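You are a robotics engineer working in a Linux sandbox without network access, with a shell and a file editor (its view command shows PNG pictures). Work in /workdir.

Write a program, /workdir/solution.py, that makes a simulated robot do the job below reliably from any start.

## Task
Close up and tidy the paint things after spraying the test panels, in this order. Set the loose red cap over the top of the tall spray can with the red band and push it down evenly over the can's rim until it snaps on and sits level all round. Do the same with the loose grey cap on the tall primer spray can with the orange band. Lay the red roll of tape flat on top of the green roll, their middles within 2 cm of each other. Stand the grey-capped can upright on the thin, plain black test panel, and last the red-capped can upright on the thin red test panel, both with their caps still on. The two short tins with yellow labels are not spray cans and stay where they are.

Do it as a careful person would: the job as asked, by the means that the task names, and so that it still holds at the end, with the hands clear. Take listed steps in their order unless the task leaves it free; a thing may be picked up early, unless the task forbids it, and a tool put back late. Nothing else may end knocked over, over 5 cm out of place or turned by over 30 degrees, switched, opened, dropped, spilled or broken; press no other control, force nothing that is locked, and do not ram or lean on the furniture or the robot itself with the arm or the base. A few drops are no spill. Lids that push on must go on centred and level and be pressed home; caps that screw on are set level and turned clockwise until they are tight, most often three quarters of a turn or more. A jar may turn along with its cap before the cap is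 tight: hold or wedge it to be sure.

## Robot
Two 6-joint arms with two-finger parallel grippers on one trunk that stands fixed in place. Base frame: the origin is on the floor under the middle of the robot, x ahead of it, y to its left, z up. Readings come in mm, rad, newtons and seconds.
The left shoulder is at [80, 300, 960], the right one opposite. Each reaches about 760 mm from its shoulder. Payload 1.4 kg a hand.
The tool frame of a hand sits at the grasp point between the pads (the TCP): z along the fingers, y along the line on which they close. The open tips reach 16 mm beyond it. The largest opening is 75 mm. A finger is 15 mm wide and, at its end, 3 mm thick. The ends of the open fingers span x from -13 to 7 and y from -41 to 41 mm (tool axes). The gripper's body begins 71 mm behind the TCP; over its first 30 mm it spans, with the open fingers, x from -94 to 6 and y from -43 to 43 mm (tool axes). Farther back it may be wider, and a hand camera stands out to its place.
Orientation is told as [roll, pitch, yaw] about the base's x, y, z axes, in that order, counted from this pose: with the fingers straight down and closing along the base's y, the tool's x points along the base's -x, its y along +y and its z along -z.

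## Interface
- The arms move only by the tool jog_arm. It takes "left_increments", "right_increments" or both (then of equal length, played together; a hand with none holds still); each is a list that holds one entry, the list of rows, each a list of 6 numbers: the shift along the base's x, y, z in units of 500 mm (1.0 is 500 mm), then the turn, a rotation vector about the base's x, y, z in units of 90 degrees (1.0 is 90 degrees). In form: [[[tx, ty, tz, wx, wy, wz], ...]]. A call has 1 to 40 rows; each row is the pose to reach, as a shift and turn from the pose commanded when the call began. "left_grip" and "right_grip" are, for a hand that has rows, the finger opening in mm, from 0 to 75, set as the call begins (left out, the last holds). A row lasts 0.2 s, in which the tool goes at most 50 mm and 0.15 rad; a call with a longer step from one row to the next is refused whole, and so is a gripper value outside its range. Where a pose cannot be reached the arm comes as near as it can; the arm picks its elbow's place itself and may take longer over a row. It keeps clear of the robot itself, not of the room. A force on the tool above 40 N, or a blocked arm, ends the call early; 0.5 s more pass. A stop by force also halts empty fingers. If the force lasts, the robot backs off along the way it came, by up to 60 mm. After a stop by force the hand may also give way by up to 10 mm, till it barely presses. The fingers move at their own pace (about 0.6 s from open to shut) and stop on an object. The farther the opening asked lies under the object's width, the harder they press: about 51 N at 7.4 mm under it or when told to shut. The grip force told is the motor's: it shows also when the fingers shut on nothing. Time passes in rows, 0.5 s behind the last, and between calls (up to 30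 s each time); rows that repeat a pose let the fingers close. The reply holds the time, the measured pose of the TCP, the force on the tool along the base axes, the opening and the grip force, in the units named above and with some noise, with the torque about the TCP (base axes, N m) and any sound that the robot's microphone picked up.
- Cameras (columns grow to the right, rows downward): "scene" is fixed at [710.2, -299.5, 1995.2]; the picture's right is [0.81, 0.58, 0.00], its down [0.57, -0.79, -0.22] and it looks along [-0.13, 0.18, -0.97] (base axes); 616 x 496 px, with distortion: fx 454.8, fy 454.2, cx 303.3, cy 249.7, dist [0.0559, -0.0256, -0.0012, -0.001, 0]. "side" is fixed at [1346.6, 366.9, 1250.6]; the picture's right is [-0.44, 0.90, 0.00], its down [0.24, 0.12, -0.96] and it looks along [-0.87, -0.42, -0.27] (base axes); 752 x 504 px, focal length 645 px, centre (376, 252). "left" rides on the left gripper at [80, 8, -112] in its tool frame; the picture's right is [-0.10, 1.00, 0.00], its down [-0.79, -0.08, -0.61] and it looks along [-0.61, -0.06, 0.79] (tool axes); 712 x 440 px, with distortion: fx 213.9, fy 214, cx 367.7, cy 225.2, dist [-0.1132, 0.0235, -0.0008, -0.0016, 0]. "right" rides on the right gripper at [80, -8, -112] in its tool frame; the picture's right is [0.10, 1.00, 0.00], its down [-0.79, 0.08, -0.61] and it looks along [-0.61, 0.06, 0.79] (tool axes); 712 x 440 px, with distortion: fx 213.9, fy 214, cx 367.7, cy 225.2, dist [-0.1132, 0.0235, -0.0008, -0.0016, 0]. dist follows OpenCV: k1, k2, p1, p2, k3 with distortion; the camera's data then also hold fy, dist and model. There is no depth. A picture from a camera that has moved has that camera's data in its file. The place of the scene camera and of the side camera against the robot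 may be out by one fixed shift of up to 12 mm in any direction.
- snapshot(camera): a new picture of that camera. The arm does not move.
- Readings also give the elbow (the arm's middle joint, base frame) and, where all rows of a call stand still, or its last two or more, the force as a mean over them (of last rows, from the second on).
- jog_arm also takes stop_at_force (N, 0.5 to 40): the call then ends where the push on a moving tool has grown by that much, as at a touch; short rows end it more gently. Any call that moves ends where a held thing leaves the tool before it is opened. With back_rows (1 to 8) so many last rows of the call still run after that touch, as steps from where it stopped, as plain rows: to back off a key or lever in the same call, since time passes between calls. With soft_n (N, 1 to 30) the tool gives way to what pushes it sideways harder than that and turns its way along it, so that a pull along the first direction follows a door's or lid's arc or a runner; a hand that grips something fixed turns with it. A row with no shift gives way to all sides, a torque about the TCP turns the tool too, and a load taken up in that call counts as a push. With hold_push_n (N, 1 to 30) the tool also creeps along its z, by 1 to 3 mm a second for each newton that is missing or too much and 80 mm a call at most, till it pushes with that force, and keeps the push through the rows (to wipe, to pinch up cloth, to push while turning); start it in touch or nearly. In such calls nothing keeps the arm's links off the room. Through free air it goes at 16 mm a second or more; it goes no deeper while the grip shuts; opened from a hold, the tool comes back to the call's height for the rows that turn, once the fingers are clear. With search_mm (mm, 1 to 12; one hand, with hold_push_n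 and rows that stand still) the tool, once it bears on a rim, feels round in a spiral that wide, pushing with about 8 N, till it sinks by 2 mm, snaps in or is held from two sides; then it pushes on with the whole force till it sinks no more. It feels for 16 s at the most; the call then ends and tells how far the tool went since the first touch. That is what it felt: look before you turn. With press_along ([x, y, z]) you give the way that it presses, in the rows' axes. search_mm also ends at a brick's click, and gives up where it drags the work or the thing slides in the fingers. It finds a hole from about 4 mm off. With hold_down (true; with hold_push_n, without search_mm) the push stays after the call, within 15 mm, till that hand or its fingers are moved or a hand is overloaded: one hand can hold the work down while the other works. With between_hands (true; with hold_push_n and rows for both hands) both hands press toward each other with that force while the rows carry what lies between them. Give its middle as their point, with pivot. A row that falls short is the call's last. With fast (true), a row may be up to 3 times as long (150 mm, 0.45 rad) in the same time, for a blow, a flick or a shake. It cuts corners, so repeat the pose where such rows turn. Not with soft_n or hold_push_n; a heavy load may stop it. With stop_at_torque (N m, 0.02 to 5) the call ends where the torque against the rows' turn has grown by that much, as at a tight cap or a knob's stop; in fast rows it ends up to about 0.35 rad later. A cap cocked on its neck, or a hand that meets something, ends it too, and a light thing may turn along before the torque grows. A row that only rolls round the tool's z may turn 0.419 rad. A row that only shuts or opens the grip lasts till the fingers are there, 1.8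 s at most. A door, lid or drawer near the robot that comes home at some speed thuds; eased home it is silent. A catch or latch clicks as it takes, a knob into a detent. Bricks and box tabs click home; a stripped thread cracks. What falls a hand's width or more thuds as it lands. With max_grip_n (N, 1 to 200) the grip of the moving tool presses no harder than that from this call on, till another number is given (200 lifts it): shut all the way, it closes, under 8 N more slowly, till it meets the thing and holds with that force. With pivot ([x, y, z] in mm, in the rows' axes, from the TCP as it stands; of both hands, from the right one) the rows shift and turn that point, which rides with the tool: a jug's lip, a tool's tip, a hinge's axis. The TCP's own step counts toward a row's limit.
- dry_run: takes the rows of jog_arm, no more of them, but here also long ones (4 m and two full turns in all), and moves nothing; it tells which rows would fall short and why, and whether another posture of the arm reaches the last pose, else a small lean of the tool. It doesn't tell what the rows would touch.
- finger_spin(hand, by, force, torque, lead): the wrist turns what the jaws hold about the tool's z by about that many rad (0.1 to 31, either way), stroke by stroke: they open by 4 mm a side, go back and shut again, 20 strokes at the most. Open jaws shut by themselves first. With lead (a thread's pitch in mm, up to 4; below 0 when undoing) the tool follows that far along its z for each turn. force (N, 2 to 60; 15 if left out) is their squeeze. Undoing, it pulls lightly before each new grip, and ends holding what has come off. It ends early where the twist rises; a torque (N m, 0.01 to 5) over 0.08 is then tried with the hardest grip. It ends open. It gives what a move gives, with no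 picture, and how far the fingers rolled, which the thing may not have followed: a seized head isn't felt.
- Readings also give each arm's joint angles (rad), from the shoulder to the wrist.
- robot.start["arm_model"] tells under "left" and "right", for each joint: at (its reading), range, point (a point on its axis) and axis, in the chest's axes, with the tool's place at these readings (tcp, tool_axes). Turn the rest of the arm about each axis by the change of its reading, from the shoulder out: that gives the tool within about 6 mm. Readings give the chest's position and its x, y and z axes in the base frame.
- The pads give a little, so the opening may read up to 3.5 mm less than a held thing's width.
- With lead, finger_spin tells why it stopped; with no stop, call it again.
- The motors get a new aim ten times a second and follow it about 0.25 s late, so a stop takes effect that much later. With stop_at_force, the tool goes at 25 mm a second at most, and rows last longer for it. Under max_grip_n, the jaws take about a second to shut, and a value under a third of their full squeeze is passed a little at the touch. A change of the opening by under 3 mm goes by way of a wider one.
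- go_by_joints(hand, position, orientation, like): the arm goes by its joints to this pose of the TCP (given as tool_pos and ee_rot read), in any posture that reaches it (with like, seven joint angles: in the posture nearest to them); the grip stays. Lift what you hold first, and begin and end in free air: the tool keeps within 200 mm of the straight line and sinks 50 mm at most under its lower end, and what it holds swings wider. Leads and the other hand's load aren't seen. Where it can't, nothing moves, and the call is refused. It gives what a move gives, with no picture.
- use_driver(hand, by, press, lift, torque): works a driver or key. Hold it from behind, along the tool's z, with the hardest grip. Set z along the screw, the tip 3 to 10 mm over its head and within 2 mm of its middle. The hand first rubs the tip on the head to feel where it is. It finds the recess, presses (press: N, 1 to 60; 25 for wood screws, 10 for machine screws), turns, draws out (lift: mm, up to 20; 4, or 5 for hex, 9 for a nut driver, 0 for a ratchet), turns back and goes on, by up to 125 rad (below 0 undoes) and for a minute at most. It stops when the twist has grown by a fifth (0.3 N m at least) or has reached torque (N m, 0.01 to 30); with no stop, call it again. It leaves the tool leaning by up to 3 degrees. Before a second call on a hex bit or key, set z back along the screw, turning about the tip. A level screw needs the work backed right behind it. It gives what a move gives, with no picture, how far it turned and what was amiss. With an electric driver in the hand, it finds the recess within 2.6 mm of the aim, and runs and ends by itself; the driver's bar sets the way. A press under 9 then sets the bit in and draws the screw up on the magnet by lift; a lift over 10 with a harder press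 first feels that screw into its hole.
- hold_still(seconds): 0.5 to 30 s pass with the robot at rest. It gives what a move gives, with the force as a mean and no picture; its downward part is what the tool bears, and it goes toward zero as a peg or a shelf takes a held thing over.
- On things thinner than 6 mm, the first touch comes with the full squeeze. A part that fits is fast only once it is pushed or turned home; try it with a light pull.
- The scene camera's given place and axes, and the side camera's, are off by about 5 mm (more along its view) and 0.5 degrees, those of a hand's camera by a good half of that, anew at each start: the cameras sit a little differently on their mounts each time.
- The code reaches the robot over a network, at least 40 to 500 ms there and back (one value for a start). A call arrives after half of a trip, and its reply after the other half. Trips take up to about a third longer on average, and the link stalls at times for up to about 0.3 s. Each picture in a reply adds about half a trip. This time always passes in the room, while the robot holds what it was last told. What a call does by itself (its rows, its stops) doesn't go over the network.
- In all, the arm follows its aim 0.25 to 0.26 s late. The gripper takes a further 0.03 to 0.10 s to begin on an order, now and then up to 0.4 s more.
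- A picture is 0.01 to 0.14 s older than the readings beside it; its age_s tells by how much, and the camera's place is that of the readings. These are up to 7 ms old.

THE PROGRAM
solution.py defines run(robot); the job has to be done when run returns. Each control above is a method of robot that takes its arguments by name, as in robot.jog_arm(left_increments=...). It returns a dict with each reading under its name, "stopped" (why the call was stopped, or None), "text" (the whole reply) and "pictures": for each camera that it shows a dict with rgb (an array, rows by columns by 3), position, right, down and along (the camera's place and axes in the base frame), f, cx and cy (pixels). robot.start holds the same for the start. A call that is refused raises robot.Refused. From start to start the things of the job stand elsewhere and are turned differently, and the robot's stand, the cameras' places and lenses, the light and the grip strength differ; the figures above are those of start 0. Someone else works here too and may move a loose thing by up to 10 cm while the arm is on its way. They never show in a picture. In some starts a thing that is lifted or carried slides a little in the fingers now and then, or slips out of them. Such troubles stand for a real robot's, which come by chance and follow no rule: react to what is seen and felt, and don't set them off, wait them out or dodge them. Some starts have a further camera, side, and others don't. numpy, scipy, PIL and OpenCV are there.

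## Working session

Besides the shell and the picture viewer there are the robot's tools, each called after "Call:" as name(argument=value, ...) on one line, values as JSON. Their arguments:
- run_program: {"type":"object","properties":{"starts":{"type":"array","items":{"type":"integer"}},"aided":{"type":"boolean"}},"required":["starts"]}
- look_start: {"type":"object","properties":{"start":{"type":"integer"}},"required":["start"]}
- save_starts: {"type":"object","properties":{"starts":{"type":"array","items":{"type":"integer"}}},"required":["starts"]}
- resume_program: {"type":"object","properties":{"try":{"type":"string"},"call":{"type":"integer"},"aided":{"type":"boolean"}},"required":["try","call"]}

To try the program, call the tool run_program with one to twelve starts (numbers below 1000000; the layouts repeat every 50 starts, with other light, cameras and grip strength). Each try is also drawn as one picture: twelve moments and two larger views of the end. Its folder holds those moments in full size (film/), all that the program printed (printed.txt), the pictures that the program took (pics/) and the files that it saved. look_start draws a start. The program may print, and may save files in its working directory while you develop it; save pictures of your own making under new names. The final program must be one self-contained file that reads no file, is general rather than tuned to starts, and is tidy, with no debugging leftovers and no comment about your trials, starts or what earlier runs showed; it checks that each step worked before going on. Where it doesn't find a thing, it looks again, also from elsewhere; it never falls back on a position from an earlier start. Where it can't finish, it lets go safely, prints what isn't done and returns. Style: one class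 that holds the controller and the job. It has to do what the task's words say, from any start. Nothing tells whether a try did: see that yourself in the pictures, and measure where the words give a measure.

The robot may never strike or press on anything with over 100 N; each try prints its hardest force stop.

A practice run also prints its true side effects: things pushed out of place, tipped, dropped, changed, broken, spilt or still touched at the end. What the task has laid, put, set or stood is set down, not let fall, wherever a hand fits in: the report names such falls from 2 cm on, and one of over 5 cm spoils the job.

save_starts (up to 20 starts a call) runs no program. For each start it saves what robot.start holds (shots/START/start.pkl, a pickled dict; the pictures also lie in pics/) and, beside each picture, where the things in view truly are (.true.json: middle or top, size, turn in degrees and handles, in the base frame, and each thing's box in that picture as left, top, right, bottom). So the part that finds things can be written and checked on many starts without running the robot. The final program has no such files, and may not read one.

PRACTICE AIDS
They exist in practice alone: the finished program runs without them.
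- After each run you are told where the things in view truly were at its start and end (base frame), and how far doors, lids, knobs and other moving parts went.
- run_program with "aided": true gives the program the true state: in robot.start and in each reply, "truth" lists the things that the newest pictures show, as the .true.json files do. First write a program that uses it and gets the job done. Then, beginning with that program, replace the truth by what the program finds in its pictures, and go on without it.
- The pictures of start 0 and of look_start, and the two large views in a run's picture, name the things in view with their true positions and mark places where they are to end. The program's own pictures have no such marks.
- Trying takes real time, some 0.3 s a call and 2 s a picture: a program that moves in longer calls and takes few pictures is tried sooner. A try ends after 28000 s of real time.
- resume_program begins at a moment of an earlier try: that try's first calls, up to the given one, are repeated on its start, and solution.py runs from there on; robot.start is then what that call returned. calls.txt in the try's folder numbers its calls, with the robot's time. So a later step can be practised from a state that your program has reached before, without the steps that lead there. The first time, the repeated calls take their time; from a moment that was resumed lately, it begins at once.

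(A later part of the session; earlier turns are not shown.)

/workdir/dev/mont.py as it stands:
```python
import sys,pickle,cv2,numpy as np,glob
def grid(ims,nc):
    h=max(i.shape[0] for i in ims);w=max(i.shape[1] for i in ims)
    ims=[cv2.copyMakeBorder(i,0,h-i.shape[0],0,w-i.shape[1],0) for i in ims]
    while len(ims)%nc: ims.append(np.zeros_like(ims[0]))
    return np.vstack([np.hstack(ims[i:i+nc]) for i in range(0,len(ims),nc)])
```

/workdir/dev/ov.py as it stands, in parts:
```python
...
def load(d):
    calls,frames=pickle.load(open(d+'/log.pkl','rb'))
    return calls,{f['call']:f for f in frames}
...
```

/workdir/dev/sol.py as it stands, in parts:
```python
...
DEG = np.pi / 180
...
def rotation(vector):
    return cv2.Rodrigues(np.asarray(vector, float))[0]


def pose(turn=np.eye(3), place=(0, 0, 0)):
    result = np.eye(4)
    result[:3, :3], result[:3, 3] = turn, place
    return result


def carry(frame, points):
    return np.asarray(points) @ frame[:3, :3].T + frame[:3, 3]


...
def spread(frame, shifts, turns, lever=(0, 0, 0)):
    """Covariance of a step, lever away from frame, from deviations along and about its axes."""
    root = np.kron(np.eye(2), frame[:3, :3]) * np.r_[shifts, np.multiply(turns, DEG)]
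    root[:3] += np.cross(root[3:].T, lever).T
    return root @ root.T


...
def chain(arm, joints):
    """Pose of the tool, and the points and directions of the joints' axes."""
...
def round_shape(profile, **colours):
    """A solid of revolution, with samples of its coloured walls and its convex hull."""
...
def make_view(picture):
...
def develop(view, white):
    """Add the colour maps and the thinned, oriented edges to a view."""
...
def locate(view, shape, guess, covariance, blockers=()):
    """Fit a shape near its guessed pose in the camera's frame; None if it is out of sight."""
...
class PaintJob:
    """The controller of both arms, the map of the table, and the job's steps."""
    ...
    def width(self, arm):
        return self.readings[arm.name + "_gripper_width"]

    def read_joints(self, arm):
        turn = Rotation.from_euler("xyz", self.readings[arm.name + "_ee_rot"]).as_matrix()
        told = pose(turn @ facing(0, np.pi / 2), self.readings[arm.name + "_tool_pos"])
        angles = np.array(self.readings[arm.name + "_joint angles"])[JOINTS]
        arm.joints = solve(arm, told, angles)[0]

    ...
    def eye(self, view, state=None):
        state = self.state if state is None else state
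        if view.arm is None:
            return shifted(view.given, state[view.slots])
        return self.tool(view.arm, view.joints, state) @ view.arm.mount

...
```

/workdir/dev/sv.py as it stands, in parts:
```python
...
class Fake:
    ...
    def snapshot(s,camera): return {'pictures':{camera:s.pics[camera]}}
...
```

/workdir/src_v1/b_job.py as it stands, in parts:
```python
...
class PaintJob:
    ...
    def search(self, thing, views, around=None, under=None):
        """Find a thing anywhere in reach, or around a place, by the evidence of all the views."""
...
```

```bash
cd /workdir && cat > dev/t10.py <<'E'
import sys,pickle,numpy as np,cv2,itertools
sys.path.insert(0,'dev')
import sol as S, ov
from sol import *
np.set_printoptions(precision=1,suppress=True,linewidth=200)
H=pickle.load(open('dev/held.pkl','rb'))
kind=sys.argv[1]
def view(h):
    p=dict(h['pic']); p['rgb']=cv2.imdecode(p['rgb'],1); v=S.make_view(p); S.develop(v,h['white']); v.hand=h['hand']; return v
SH={}
def shape(name,hh):
    k=(name,hh>185)
    if k not in SH:
        c=name.split()[0]
        SH[k]=S.round_shape(S.CAP,own=c) if name.endswith('cap') else S.round_shape(S.TAPE,own=c) if name.endswith('tape') else S.round_shape(S.TIN) if name.endswith('tin') else S.round_shape(S.CAPPED,own=c,band={'grey':'orange'}.get(c,c)) if hh>185 else S.round_shape(S.BODY+S.DOME,band={'grey':'orange'}.get(c,c))
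    return SH[k]
def fit(v,h,guess,slide,turn,bl):
    tool=inv(h['mount']); return locate(v,shape(h['name'],h['h']),guess,spread(tool,(slide,0.7,slide),(0.4,turn,0.4),guess[:3,3]-tool[:3,3]),bl)
def diff(h,a,b):
    m=h['mount']; A,B=m@a,m@b; c=[0,0,h['h']/2]; return np.r_[(carry(A,c)-carry(B,c))[[0,2]],np.arcsin(np.cross(B[:3,2],A[:3,2])[1])/DEG]
if __name__=='__main__':
  for key,g in itertools.groupby(H,lambda h:(h['d'],h['grasp'])):
    g=list(g)
    if not g[0]['name'].endswith(kind): continue
    anchor=g[0]['frame']
    if key==('runs/015_start11',46):
        tool=inv(g[0]['mount']); c=carry(anchor,[0,0,25]); T=pose(np.eye(3),c)@pose(rotation(tool[:3,1]*5*DEG))@pose(np.eye(3),-c); anchor=T@anchor
    s=''
    for h in g[1:9]:
        v=view(h); bl=v.hand+[(f,shape(n,hh).hull) for n,hh,f,_ in h['others']]
        a=fit(v,h,anchor,1.5,0.1,bl); w=fit(v,h,anchor,5,5,bl); x=fit(v,h,anchor,12,12,bl)
        s+=' | %.2f'%a.edges+''.join(' %+.2f%s'%(f.edges-a.edges,diff(h,f.frame,anchor)) for f in (w,x) if f and f.edges-a.edges>0.035)
    print(key[0][5:],key[1],g[0]['name'],s,flush=True)
E
OMP_NUM_THREADS=1 python dev/t10.py cap | cut -c1-260
```

```text
012_start0 17 red cap  | 0.63 | 0.62 | 0.62 | 0.53 +0.10[ 0.7  1.1 -1.1] +0.10[ 0.7  1.1 -1.1] | 0.51 +0.10[ 0.6  1.2 -1. ] +0.10[ 0.6  1.2 -1.1] | 0.59 | 0.63
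012_start0 59 grey cap  | 0.63 | 0.61 | 0.62 | 0.58 | 0.54 | 0.51
012_start1 16 red cap  | 0.64 | 0.64 +0.04[-1.8  1.4  0.3] +0.04[-1.8  1.5  0.2] | 0.64 +0.04[-1.8  1.5  0.2] | 0.65 | 0.65 | 0.66 | 0.50 +0.19[-1.6  1.4  0.5] +0.19[-1.7  1.4  0.5] | 0.59 +0.09[-1.5  1.3  1. ] +0.10[-1.5  1.3  0.9]
012_start1 50 grey cap  | 0.68 | 0.62 | 0.65 +0.04[-1.6  1.3  0.8] | 0.62 | 0.65 | 0.61 | 0.64
012_start3 16 red cap  | 0.53 +0.22[-3.   2.4  0.4] +0.23[-3.   2.5  0.4] | 0.64 +0.08[-3.   2.4  0.4] +0.09[-3.   2.4  0.4] | 0.64 +0.09[-3.1  2.4  0.3] +0.09[-3.1  2.5  0.3] | 0.66 +0.06[-2.8  2.4  1. ] +0.07[-2.8  2.4  1. ] | 0.59 +0.11[-2.8  2.   1.4] +0.1
012_start3 43 grey cap  | 0.55 +0.08[-3.   1.8 -0.6] +0.09[-3.2  2.  -0.8] | 0.47 +0.14[-3.5  2.2 -1.2] +0.15[-3.6  2.3 -1.3] | 0.48 +0.10[-2.4  1.8 -3.8] | 0.48 +0.15[-2.7  1.8 -4.3] +0.16[-2.8  1.9 -4.4] | 0.46 +0.12[-2.5  1.9 -3.7] +0.12[-2.6  1.9 -3.8] | 0
012_start4 24 red cap  | 0.66 +0.07[-2.7  2.2 -0.4] +0.07[-2.7  2.3 -0.4] | 0.59 +0.07[-2.6  2.2 -0.5] +0.08[-2.7  2.2 -0.5] | 0.61 +0.09[-2.5  2.1 -0.3] +0.09[-2.5  2.1 -0.4] | 0.63 +0.08[-2.6  2.2 -0.1] +0.08[-2.6  2.3 -0.1] | 0.51 +0.14[-2.6  1.9  0.2] | 0.
012_start4 54 grey cap  | 0.66 +0.05[-1.7  1.5  0.4] | 0.63 +0.04[-1.7  1.3  0.2] +0.05[-1.7  1.4  0.2] | 0.60 +0.05[-1.8  1.4  0.1] +0.05[-1.8  1.4  0.1] | 0.58 | 0.53 +0.14[-1.7  1.2 -0.2] +0.16[-1.7  1.2 -0.3] | 0.55 +0.14[-2.2  1.3  0.1] +0.14[-2.3  1.4  0
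012_start5 16 red cap  | 0.64 | 0.60 +0.06[-0.5  0.6 -2.2] | 0.60 +0.08[-1.   0.9 -2.9] | 0.57 +0.12[-1.   1.  -2.5] +0.12[-1.   1.  -2.5] | 0.59 +0.10[-0.9  0.9 -2.4] +0.11[-0.9  0.9 -2.4] | 0.58 +0.11[-0.9  0.9 -2.4] +0.11[-0.9  0.9 -2.4] | 0.58 +0.09[-0.6  
012_start5 52 grey cap  | 0.63 +0.10[-1.1  0.6  0.1] | 0.62 +0.04[-1.3  0.8  0.1] +0.06[-2.1  1.2 -1.1] | 0.63 +0.05[-2.1  1.1 -1.1] | 0.62 +0.04[-1.9  1.  -0.9] | 0.57 +0.07[-2.3  1.1 -1.7] +0.08[-2.4  1.2 -1.9] | 0.57 | 0.49 +0.19[-1.7  0.9 -1.2] +0.11[-0.5 
012_start6 19 red cap  | 0.64 +0.05[-1.9  1.6  0.6] +0.06[-2.   1.7  0.6] | 0.62 +0.06[-2.4  1.9  0. ] +0.07[-2.4  1.9  0. ] | 0.62 +0.06[-2.2  1.7  0.3] +0.07[-2.2  1.8  0.3] | 0.63 +0.05[-2.1  1.7  0.4] +0.05[-2.1  1.7  0.4] | 0.63 +0.05[-1.9  1.6  1. ] +0.0
012_start6 49 grey cap  | 0.63 +0.06[-2.5  1.6  0.5] +0.06[-2.6  1.7  0.5] | 0.52 +0.06[-2.2  1.6  0.6] | 0.57 +0.06[-2.5  1.7  0.2] +0.07[-2.6  1.7  0.2] | 0.46 +0.04[-0.6  0.7  2.8] | 0.60 | 0.58
012_start8 16 red cap  | 0.67 | 0.67 | 0.67 | 0.67 | 0.64 | 0.76 | 0.73
012_start8 48 grey cap  | 0.67 +0.04[-1.4  1.1 -0.2] | 0.65 +0.04[-1.4  1.1 -0.2] +0.05[-1.4  1.1 -0.3] | 0.62 +0.04[-1.5  1.2 -0.5] +0.04[-1.6  1.2 -0.5] | 0.58 +0.05[-1.1  1.7  1.9] +0.05[-1.2  1.8  1.9] | 0.58 +0.06[-1.1  1.8  2.2] +0.07[-1.1  1.8  2.3] | 0
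015_start1 15 red cap  | 0.65 +0.04[-1.6  1.   1.1] | 0.65 +0.05[-2.2  1.6  0.4] +0.05[-2.2  1.6  0.4] | 0.63 +0.05[-2.2  1.6  0.4] +0.05[-2.2  1.6  0.4] | 0.63 +0.04[-2.   1.5  0.7] +0.04[-2.1  1.5  0.6] | 0.62 +0.04[-1.9  1.5  1.1] +0.06[-1.9  1.5  1. ]
015_start1 47 grey cap  | 0.66 +0.04[-1.9  1.  -0.4] +0.05[-2.   1.1 -0.4] | 0.64 | 0.62 +0.06[-1.8  1.2  0.4] +0.06[-1.9  1.2  0.3] | 0.63
015_start10 19 red cap  | 0.69 | 0.66 | 0.68 | 0.67
015_start10 50 grey cap  | 0.68 | 0.68 +0.04[-1.2  0.8 -0.4] | 0.66 +0.04[-1.3  0.8 -0.5] +0.04[-1.4  0.8 -0.6] | 0.65 +0.04[-1.4  0.9 -0.5]
015_start11 15 red cap  | 0.60 +0.05[-2.   1.7  0.2] +0.05[-2.   1.8  0.1] | 0.55 +0.11[-2.4  2.3 -1.8] +0.05[-0.9  1.8  0.8] | 0.57 +0.15[-2.5  2.3 -2.1] +0.12[-2.4  2.3 -1.9] | 0.57 +0.13[-2.3  2.3 -1.6] +0.14[-2.5  2.4 -1.7]
015_start11 46 grey cap  | 0.69 | 0.61 | 0.62 | 0.61 | 0.49 +0.17[ 1.8 -0.2 -1.8] +0.17[ 1.5 -1.1 -7.2] | 0.49 +0.18[ 1.9 -0.3 -1.7] +0.19[ 2.3 -1.4 -6. ] | 0.46 +0.16[ 1.7 -0.2 -1.8] +0.17[ 1.  -0.9 -8.3] | 0.49 +0.18[ 1.8 -0.2 -1.9] +0.19[ 0.8 -0.6 -8.3]
015_start3 15 red cap  | 0.65 +0.08[-3.3  2.5  0.3] +0.08[-3.3  2.5  0.3] | 0.61 +0.09[-3.4  2.4  0.1] +0.09[-3.4  2.5  0.1] | 0.61 +0.10[-3.4  2.5  0.1] +0.11[-3.5  2.6  0. ] | 0.59 +0.08[-3.3  2.4  0.1] +0.08[-3.4  2.5  0.2]
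015_start3 45 grey cap  | 0.61 +0.06[-1.9  1.2  0. ] | 0.59 +0.04[-1.5  0.9  0.5] +0.04[-1.5  1.   0.4] | 0.56 +0.04[-1.2  0.9  0.8] +0.04[-1.3  0.9  0.8] | 0.52 +0.04[-1.6  1.   0.4]
015_start7 20 red cap  | 0.68 | 0.64 +0.08[-1.8  1.2 -2. ] +0.09[-1.8  1.2 -2.1] | 0.64 +0.08[-1.8  1.2 -2.1] +0.09[-1.8  1.2 -2.2] | 0.70 | 0.70
015_start7 60 grey cap  | 0.64 | 0.60 | 0.63 | 0.64 | 0.61
015_start9 15 red cap  | 0.65 +0.05[-1.9  1.1  0.7] +0.05[-1.9  1.2  0.7] | 0.67 +0.04[-2.1  1.5  0.5] +0.04[-2.1  1.5  0.5] | 0.66 +0.04[-2.1  1.5  0.5] | 0.66 | 0.64
015_start9 45 grey cap  | 0.57 +0.08[-2.3  1.7  0.6] | 0.59 +0.04[-2.   1.4  0.6] | 0.57 +0.04[-1.9  1.4  0.7] | 0.56 +0.04[-1.8  1.4  0.9] +0.04[-1.9  1.4  0.9]
```

```bash
cd /workdir && for d in runs/012* runs/015*; do echo -n "${d:5}: "; awk '/HELD.* cap/{s=$NF} /PUSH \(18/{printf "%s ", s}' $d/log.txt; echo -n "; "; done; echo; cat > dev/t11.py <<'E'
from t10 import *
rng=np.random.default_rng(0)
def check(v,h,guess,bl):
    a=fit(v,h,guess,2.5,0.1,bl); best=a
    out=[a]
    for s in (5,12):
        w=fit(v,h,guess,s,s,bl); out.append(w)
        if w and w.edges>max(0.5,(a.edges if a else 0)+0.08,best.edges if best else 0): best=w
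    return best,out
errs=[]
for key,g in itertools.groupby(H,lambda h:(h['d'],h['grasp'])):
    g=list(g)
    if not g[0]['name'].endswith(kind): continue
    anchor=g[0]['frame']; tool=inv(g[0]['mount'])
    def turned(fr,t,dx=0,dz=0):
        return tool@pose(rotation([0,t*DEG,0]),(dx,0,dz))@inv(tool)@fr
    if key==('runs/015_start11',46): anchor=turned(anchor,5)
    s=''; cur=anchor; P=''
    for h in g[1:7]:
        v=view(h); bl=v.hand+[(f,shape(n,hh).hull) for n,hh,f,_ in h['others']]
        b,out=check(v,h,cur,bl)
        s+=' | %.2f'%out[0].edges+''.join(' %+.2f%s'%(f.edges-out[0].edges,diff(h,f.frame,cur)) for f in out[1:] if f and f.edges-out[0].edges>0.05)
        cur=out[0].frame
        if len(sys.argv)>2:
            p=rng.normal(size=3)*[8,6,4]
            b,_=check(v,h,turned(cur,*p),bl); e=diff(h,b.frame,cur); errs.append(np.r_[p,e,b.edges])
    print(key[0][5:],key[1],g[0]['name'],s,flush=True)
if errs:
    errs=np.array(errs); bad=(abs(errs[:,3:5]).max(1)>2.5)|(abs(errs[:,5])>3); print(len(errs),bad.sum()); print(errs[bad])
E
OMP_NUM_THREADS=1 python dev/t11.py cap 1 | cut -c1-200
```

```text
012_start0: ; 012_start1: ; 012_start3: ; 012_start4: ; 012_start5: ; 012_start6: ; 012_start7: ; 012_start8: ; 015_start1: 0) 0) ; 015_start10: 0) 0) ; 015_start11: 0) 8) 5) 6) 6) 4) 4) 4) ; 015_start3: 0) 0) ; 015_start7: 1) 0) ; 015_start9: 0) 0) ; 
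012_start0 17 red cap  | 0.64 | 0.64 | 0.64 | 0.55 +0.09[ 1.   0.5 -1. ] +0.09[ 1.   0.5 -1. ] | 0.53 +0.08[-0.1 -0.1 -1. ] +0.08[-0.1 -0.1 -1. ] | 0.61
012_start0 59 grey cap  | 0.65 | 0.63 | 0.65 | 0.60 | 0.59 | 0.61
012_start1 16 red cap  | 0.68 | 0.68 | 0.68 | 0.70 | 0.68 | 0.70
012_start1 50 grey cap  | 0.70 | 0.66 | 0.68 | 0.65 | 0.68 | 0.61
012_start3 16 red cap  | 0.73 | 0.75 | 0.75 | 0.76 | 0.72 | 0.71
012_start3 43 grey cap  | 0.57 +0.06[-3.   1.8 -0.6] +0.07[-3.2  2.  -0.8] | 0.56 +0.06[-1.   0.9 -1.2] +0.06[-1.1  1.  -1.3] | 0.52 +0.09[ 0.4 -0.  -3.8] +0.10[ 0.4 -0.  -4. ] | 0.50 +0.14[-2.3  0.6 
012_start4 24 red cap  | 0.71 | 0.68 | 0.71 | 0.73 | 0.65 | 0.66
012_start4 54 grey cap  | 0.69 | 0.68 | 0.65 | 0.62 | 0.69 | 0.67
012_start5 16 red cap  | 0.65 | 0.60 +0.06[-0.1  0.5 -2.4] | 0.60 +0.09[-1.9  0.7 -3. ] | 0.57 +0.12[-1.8  0.8 -2.4] +0.13[-1.9  0.8 -2.6] | 0.59 +0.10[-1.5  0.5 -2.4] +0.12[-1.5  0.6 -2.5] | 0.58 +0.
012_start5 52 grey cap  | 0.70 | 0.64 | 0.65 | 0.65 | 0.60 | 0.53 +0.15[-0.6  0.2 -1. ] +0.12[-0.4  0.2 -0.8]
012_start6 19 red cap  | 0.68 | 0.69 | 0.70 | 0.69 | 0.69 | 0.71
012_start6 49 grey cap  | 0.68 | 0.58 | 0.63 | 0.49 | 0.63 | 0.61
012_start8 16 red cap  | 0.67 | 0.64 | 0.63 | 0.62 | 0.59 | 0.60 +0.05[0.  0.2 1.7]
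012_start8 48 grey cap  | 0.69 | 0.69 | 0.65 | 0.64 | 0.67 | 0.68
015_start1 15 red cap  | 0.69 | 0.71 | 0.70 | 0.69 | 0.69
015_start1 47 grey cap  | 0.69 | 0.67 | 0.65 | 0.66
015_start10 19 red cap  | 0.69 | 0.66 | 0.68 | 0.68
015_start10 50 grey cap  | 0.69 | 0.70 | 0.68 | 0.67
015_start11 15 red cap  | 0.64 | 0.62 +0.08[-0.7  0.8 -2.2] +0.09[-0.7  0.9 -2.3] | 0.63 +0.09[-1.3  0.4 -2.2] +0.09[-1.3  0.5 -2.3] | 0.63 +0.08[-1.1  0.4 -1.6] +0.08[-1.1  0.4 -1.7]
015_start11 46 grey cap  | 0.68 | 0.59 | 0.60 | 0.60 | 0.48 +0.13[ 0.8 -0.5 -2.8] +0.17[-0.3 -0.4 -6.8] | 0.50 +0.17[ 0.6 -0.5 -1.6] +0.20[-0.1 -0.8 -7.3]
015_start3 15 red cap  | 0.71 | 0.73 | 0.74 | 0.71
015_start3 45 grey cap  | 0.61 +0.06[-1.9  1.2  0. ] | 0.60 | 0.59 | 0.57
015_start7 20 red cap  | 0.70 | 0.67 +0.06[-0.5  0.5 -2.1] +0.06[-0.5  0.5 -2.1] | 0.66 +0.06[-1.2  0.4 -2.1] +0.07[-1.3  0.4 -2.2] | 0.71 | 0.70
015_start7 60 grey cap  | 0.65 | 0.62 | 0.64 | 0.64 | 0.61
015_start9 15 red cap  | 0.68 | 0.71 | 0.71 | 0.70 | 0.67
015_start9 45 grey cap  | 0.64 | 0.63 | 0.61 | 0.60
138 21
[[ -5.9  -3.3  -1.3  -0.1  -1.1  -5.8   0.6]
 [ -8.1  -1.3  -0.6   2.8  -2.    0.7   0.5]
 [  4.3   1.3   1.4   3.9  -1.9   4.3   0.4]
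 [ -4.    2.   -1.   -1.3   0.   -3.9   0.6]
 [  1.3  -3.5  -5.4  -2.    0.5  -3.8   0.6]
 [-11.2   3.    4.   -2.7   1.   -4.3   0.6]
 [-10.2  -4.3   2.5  -5.1   0.8 -10.2   0.5]
 [-18.9   7.4   1.4   6.8   1.  -18.9   0.2]
 [ -4.1  -0.1  -5.9  -1.9   0.2  -4.1   0.6]
 [  8.2 -11.6  -1.   -3.8   2.4  -1.    0.7]
 [-10.3  -2.8   5.5   0.8   0.3   3.1   0.5]
 [ -3.8  -6.   -2.8  -1.7   0.2  -3.8   0.6]
 [ -9.8   1.2  -0.2   0.   -2.1  -9.8   0.5]
 [ -3.6  -6.4  -1.4  -2.3   0.9  -3.6   0.7]
 [ 22.    6.2  -3.1  12.1  -5.7  22.    0.2]
 [-30.2   1.6  -0.1  -1.6  -6.9 -30.2   0.3]
 [ -4.5  -6.6   1.2  -3.8   2.2  -4.5   0.6]
 [-11.4  -1.1  -0.1  -3.    1.9   0.    0.7]
 [ -3.   -4.9  -3.9  -1.7   0.4  -3.    0.7]
 [ -4.8   5.7   2.9   1.2  -0.9  -4.8   0.6]
 [ -6.4  -2.9  -3.9  -0.   -1.3  -6.4   0.5]]
```

```bash
cd /workdir && cat > dev/t12.py <<'E'
import sys,pickle,re,numpy as np
sys.path.insert(0,'dev')
import sol as S
np.set_printoptions(precision=1,suppress=True,linewidth=200)
for d in sys.argv[1:]:
    calls,fr=pickle.load(open(d+'/log.pkl','rb'))
    class R: start=calls[0][2]
    j=S.PaintJob(R()); out={}; shut={}
    cans={int(l.split()[0]) for l in open(d+'/log.txt') if re.search(r'HELD \w+ can',l)}
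    s=''; e=[]
    for n,(name,k,r) in enumerate(calls):
        if name!='jog_arm': continue
        j.readings.update(r)
        for h,arm in j.arms.items():
            if h+'_increments' not in k: continue
            j.read_joints(arm)
            if h+'_grip' in k:
                shut[h]=k[h+'_grip']==0 and (n+1 in cans); s+=' |' if shut[h] else ''
                continue
            tool,pts,ax=S.chain(arm,arm.joints)
            lever=tool[:3,3]-pts[3]
            tq=(1000*np.array(r[h+'_wrist_torque'])+np.cross(lever,r[h+'_wrist_force']))@ax[3]
            w=tq/(np.cross(lever,[0,0,-1])@ax[3])
            if shut.get(h): s+=' %.1f'%w
            elif abs(tool[2,2])<0.35 and j.width(arm)>70: e.append(w)
    print(d[5:],s,' empty',np.array([min(e),max(e)]) if e else '')
E
OMP_NUM_THREADS=1 python dev/t12.py runs/012* runs/015* | cut -c1-220
```

```text
012_start0  | 8.9 7.4 8.8 3.4 1.6 5.1 1.1 -1.6 | 11.1 8.7 8.8 1.1 3.1 8.4 1.4 -0.0  empty [-4.2  7.5]
012_start1  | 6.6 9.7 11.1 -0.6 2.8 0.6 -1.9 | 6.4 -0.8 7.6 0.8 0.2 4.7 4.8 0.9 -0.5  empty [-3.4  4.1]
012_start3  | 5.7 2.6  empty 
012_start4  | 7.0 2.6 8.1 10.6 1.0 2.8 1.4 -3.2 | 7.3 7.0 7.4 2.0 1.3 7.0 7.4 1.7 5.9 5.4 8.7 5.3 1.1 -0.8  empty [-3.2  5. ]
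012_start5  | 9.1 0.3 9.9 1.8 3.2 -2.2 | 7.7 9.6 7.4 1.7 1.2 -3.9  empty [-2.9  3.8]
012_start6  | 5.7 8.2 7.5 -0.2 1.7 1.1 -2.5 | 6.5 3.6 7.6 8.4 -0.7 1.0 2.5 1.2 1.6 -3.5  empty [-2.   3.3]
012_start7   empty 
012_start8  | 6.3 9.5 8.1 1.2 2.6 2.0 3.5 -2.2 | 7.0 10.1 7.8 -0.4 2.0 -0.3 -4.4  empty [-2.3  3. ]
015_start1  | 6.8 7.0 10.6 -0.9 5.1 2.4 -2.2 5.6 -0.3 -1.0 1.3 | 7.4 8.2 7.2 0.3 3.7 4.8 1.0 -4.0 2.6  empty [-1.9  4.5]
015_start10  | 4.5 8.7 7.3 2.4 2.2 -4.2 0.7 | 5.0 6.2 6.9 1.4 2.4 -3.4 1.2  empty [-2.7  2.3]
015_start11  | 7.3 2.6 6.0 2.1 0.7 1.4 0.2 0.4 | 7.1 4.9 6.5 2.8 0.4 3.3 -3.1 -0.2  empty [-2.9  4.2]
015_start3  | 7.8 9.1 4.0 7.5 2.2 3.3 6.9 8.3 2.6 -0.3 -0.2 | -0.0 1.3 -2.5 -2.0 -0.3 -0.6 -0.8 -0.0 -1.5 -3.5 -1.7 -1.8 -2.2 -4.3 -1.7 -1.3 -1.5 -3.1 -4.5 -2.9 -3.7 -1.7 -1.0 -2.1 -1.7 -0.6 -0.6 0.4 -1.6 -2.1 -2.0 -1.8 
015_start7  | 7.2 7.3 7.3 6.2 6.7 6.6 5.5 1.9 2.1 7.5 1.8 3.8 0.3 -0.7 0.9 2.3 2.7 3.0 4.2 1.9 5.8 4.3 6.3 0.3 8.7 3.9 4.9 5.1 5.0 5.5 2.6 2.5 2.6 2.4 2.5 2.6 4.0 2.2 6.0 -1.2 5.4 4.3 0.6 2.4 8.7 10.4 5.5 10.3 2.7 4.8 2.
015_start9  | 6.9 7.0 7.3 2.5 5.4 4.3 -2.0 1.4 | 5.5 5.7 6.3 2.4 1.4 2.5 -2.1 -0.8  empty [-2.7  4.3]
```

```bash
cd /workdir && cat > dev/e8.py <<'E'

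def run(robot):
    np.set_printoptions(precision=3,suppress=True,linewidth=200)
    def go(rows,**k):
        rows=(np.array(rows,float)/np.repeat([500,90],3))
        r=robot.jog_arm(left_increments=[rows.tolist()],**k)
        t=robot.snapshot(camera='scene')['truth']
        print(r['left_tool_pos'],r['left_ee_rot'],r['left_gripper_width'],r['stopped'],r['text'].partition('heard')[2],[(o['name'],o['centre'],o['tilt']) for o in t if o['name'] in('lid','spray can') and o['centre'][1]>0])
    go([[0,0,5*k,0,0,0] for k in range(1,9)])
    go([[0,0,5*k,0,0,0] for k in range(1,9)])
    go([[0,0,0,0,0,0]]*10)
    go([[0,0,30,0,0,0],[0,0,60,0,0,0],[0,0,30,0,0,0],[0,0,0,0,0,0],[0,0,40,0,0,0]])
    go([[0,40,0,0,0,0],[0,80,0,0,0,0],[0,40,0,0,0,0],[0,0,0,0,0,0]])
E
cat dev/sol.py dev/e8.py > solution.py
```

```text
(no output)
```

Call:
resume_program(try="015_start3", call=154, aided=true)

```text
start 3: the program ran to its end; ended at 375 s after 10 calls; force stops 0; side effects: spray paint/cap is still touched; picture: runs/019_start3/film.png
truly, at the start (base frame, mm): spray can middle [541.0, 83.0, 939.0], turned -179.0 degrees; spray can middle [520.0, -32.0, 939.0], turned -118.0 degrees; insulating tape middle [470.0, -483.0, 859.0], turned 45.0 degrees; insulating tape middle [479.0, -354.0, 859.0], turned -51.0 degrees; paint test panel middle [605.0, -341.0, 852.0], turned -12.0 degrees; paint test panel middle [529.0, 462.0, 852.0], turned 6.0 degrees; small wax polish tin middle [570.0, -220.0, 886.0], turned -90.0 degrees; small wax polish tin middle [570.0, 200.0, 886.0], turned -90.0 degrees; lid middle [570.0, -220.0, 948.0], turned -90.0 degrees; lid middle [570.0, 200.0, 948.0], turned -90.0 degrees; calibration tile middle [670.0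, 390.0, 854.0], turned -88.0 degrees; read button middle [685.0, 492.0, 919.0], slid to -0.0 (shut 0.0, open 3.0); gloss meter middle [685.0, 520.0, 883.0], turned -90.0 degrees; orange polishing pad middle [776.0, -346.0, 969.0], turned -90.0 degrees; yellow backing plate middle [776.0, -346.0, 985.0], turned to 0.0 degrees (shut 0.0, open 360.0); rotary polisher middle [779.0, -339.0, 1076.0], turned -121.0 degrees
truly, at the end (base frame, mm): spray can middle [533.0, 83.0, 939.0], turned -176.0 degrees; spray can middle [600.0, -342.0, 944.0], turned -179.0 degrees; insulating tape middle [474.0, -352.0, 878.0], turned 68.0 degrees; insulating tape middle [479.0, -354.0, 859.0], turned -51.0 degrees; paint test panel middle [605.0, -341.0, 852.0], turned -12.0 degrees; paint test panel middle [529.0, 462.0, 852.0], turned 6.0 degrees; lid middle [536.0, 78.0, 1162.0], turned -101.0 degrees; lid middle [600.0, -342.0, 1028.0], turned -131.0 degrees; small wax polish tin middle [570.0, 200.0, 886.0], turned -90.0 degrees; small wax polish tin middle [570.0, -220.0, 886.0], turned -90.0 degrees; rotary polisher middle [779.0, -339.0, 1076.0], turned -121.0 degrees; calibration tile middle [670.0, 390.0, 854.0], turned -88.0 degrees; battery pack middle [774.0, -345.0, 1172.0], turned -121.0 degrees
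truly, parts that move: read button slides from 0 (shut) to 3 (open) mm: -0 at the start, -0 to -0 on the way, -0 at the end; yellow backing plate turns from 0 (shut) to 360 (open) degrees: 0 at the start, 0 to 0 on the way, 0 at the end; clear button slides from 0 (shut) to 3 (open) mm: -0 at the start, -0 to -0 on the way, -0 at the end; speed dial turns from 0 (shut) to 100 (open) degrees: 50 at the start, 50 to 50 on the way, 50 at the end
[540.3, 76.2, 1064.6] [-0.052, -1.402, -0.396] 63.5 None  [('spray can', [533.0, 83.0, 939.0], 0), ('lid', [537.0, 82.0, 1072.0], 2)]
[541.8, 76.6, 1104.4] [-0.051, -1.402, -0.396] 63.5 None  [('spray can', [533.0, 83.0, 939.0], 0), ('lid', [538.0, 81.0, 1111.0], 2)]
[541.9, 76.7, 1104.8] [-0.051, -1.403, -0.396] 63.5 None  [('spray can', [533.0, 83.0, 939.0], 0), ('lid', [538.0, 81.0, 1112.0], 3)]
[541.4, 76.1, 1152.6] [-0.054, -1.419, -0.395] 63.5 None  [('spray can', [533.0, 83.0, 939.0], 0), ('lid', [538.0, 81.0, 1160.0], 4)]
[540.5, 74.2, 1154.2] [-0.054, -1.419, -0.395] 63.5 None  [('spray can', [533.0, 83.0, 939.0], 0), ('lid', [536.0, 78.0, 1162.0], 4)]
```

```bash
cd /workdir && python - <<'E'
import pickle
calls,fr=pickle.load(open('runs/015_start3/log.pkl','rb'))
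for n in list(range(149,172)):
    name,k,r=calls[n]
    if name=='snapshot' and k['camera']!='right':
        print(n,[(o['name'],o['centre'],o['tilt']) for o in r['truth'] if o['name'] in('lid','spray can') and o['centre'][1]>0])
    elif name=='jog_arm': print(n,r['text'].partition('heard')[2],len(k['left_increments'][0]),r['t'])
calls,fr=pickle.load(open('runs/012_start3/log.pkl','rb'))
print(len(calls))
for n in range(len(calls)-9,len(calls)):
    name,k,r=calls[n]
    if name=='snapshot':
        print(n,[(o['name'],o['centre'],o['tilt']) for o in r['truth'] if o['name'] in('lid','spray can')])
    elif name=='jog_arm': h='left' if 'left_increments' in k else 'right'; print(n,h,r['text'].partition('heard')[2],len(k[h+'_increments'][0]),r['t'],r[h+'_tool_pos'],r[h+'_gripper_width'],r['stopped'])
E
python dev/ov.py runs/015_start3 a 152 154 --z 1.5 --g 1.3 --crop 150,0,600,440
```

```text
149 [('spray can', [540.0, 83.0, 939.0], 0), ('lid', [540.0, 83.0, 1023.0], 0)]
150  6 360.5
151  4 362.4
152 [('spray can', [540.0, 82.0, 939.0], 0), ('lid', [540.0, 82.0, 1023.0], 0)]
153  6 366.4
154 [('spray can', [534.0, 84.0, 939.0], 0), ('lid', [534.0, 84.0, 1023.0], 0)]
155  27 374.7
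156 [('spray can', [479.0, 424.0, 942.0], 5), ('lid', [473.0, 425.0, 1025.0], 5)]
158 [('spray can', [479.0, 424.0, 942.0], 5), ('lid', [473.0, 426.0, 1025.0], 5)]
159 [('spray can', [479.0, 424.0, 942.0], 5), ('lid', [473.0, 426.0, 1025.0], 5)]
162 [('spray can', [479.0, 426.0, 941.0], 4), ('lid', [473.0, 428.0, 1025.0], 4)]
163 [('spray can', [479.0, 426.0, 941.0], 4), ('lid', [473.0, 428.0, 1025.0], 4)]
165  4 418.2
166 [('spray can', [484.0, 460.0, 941.0], 4), ('lid', [478.0, 460.0, 1025.0], 4)]
168 [('spray can', [484.0, 460.0, 941.0], 4), ('lid', [478.0, 460.0, 1025.0], 4)]
169 [('spray can', [484.0, 460.0, 941.0], 4), ('lid', [478.0, 460.0, 1025.0], 4)]
100
91 [('spray can', [542.0, 83.0, 939.0], 0), ('spray can', [520.0, -32.0, 939.0], 0), ('lid', [520.0, -32.0, 1023.0], 0), ('lid', [542.0, 83.0, 1023.0], 0)]
92 right  3 187.9 [499.4, -52.1, 929.2] 75.2 None
93 [('spray can', [542.0, 83.0, 939.0], 0), ('spray can', [520.0, -32.0, 939.0], 0), ('lid', [520.0, -32.0, 1023.0], 0), ('lid', [542.0, 83.0, 1023.0], 0)]
94 right  4 190.8 [529.0, -33.9, 930.3] 75.2 None
95 right  4 192.7 [529.0, -34.0, 930.4] 65.1 None
96 [('spray can', [542.0, 83.0, 939.0], 0), ('spray can', [520.0, -32.0, 939.0], 0), ('lid', [520.0, -32.0, 1023.0], 0), ('lid', [542.0, 83.0, 1023.0], 0)]
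97 right  4 195.9 [526.6, -35.1, 950.4] 65.1 None
98 [('spray can', [542.0, 83.0, 939.0], 0), ('spray can', [518.0, -33.0, 957.0], 2), ('lid', [520.0, -32.0, 1041.0], 2), ('lid', [542.0, 83.0, 1023.0], 0)]
99 right  19 200.2 [487.5, -105.8, 1067.2] 0.2 stopped in row 9 (right hand): the held thing left the tool; the commanded pose is now the measured one
```

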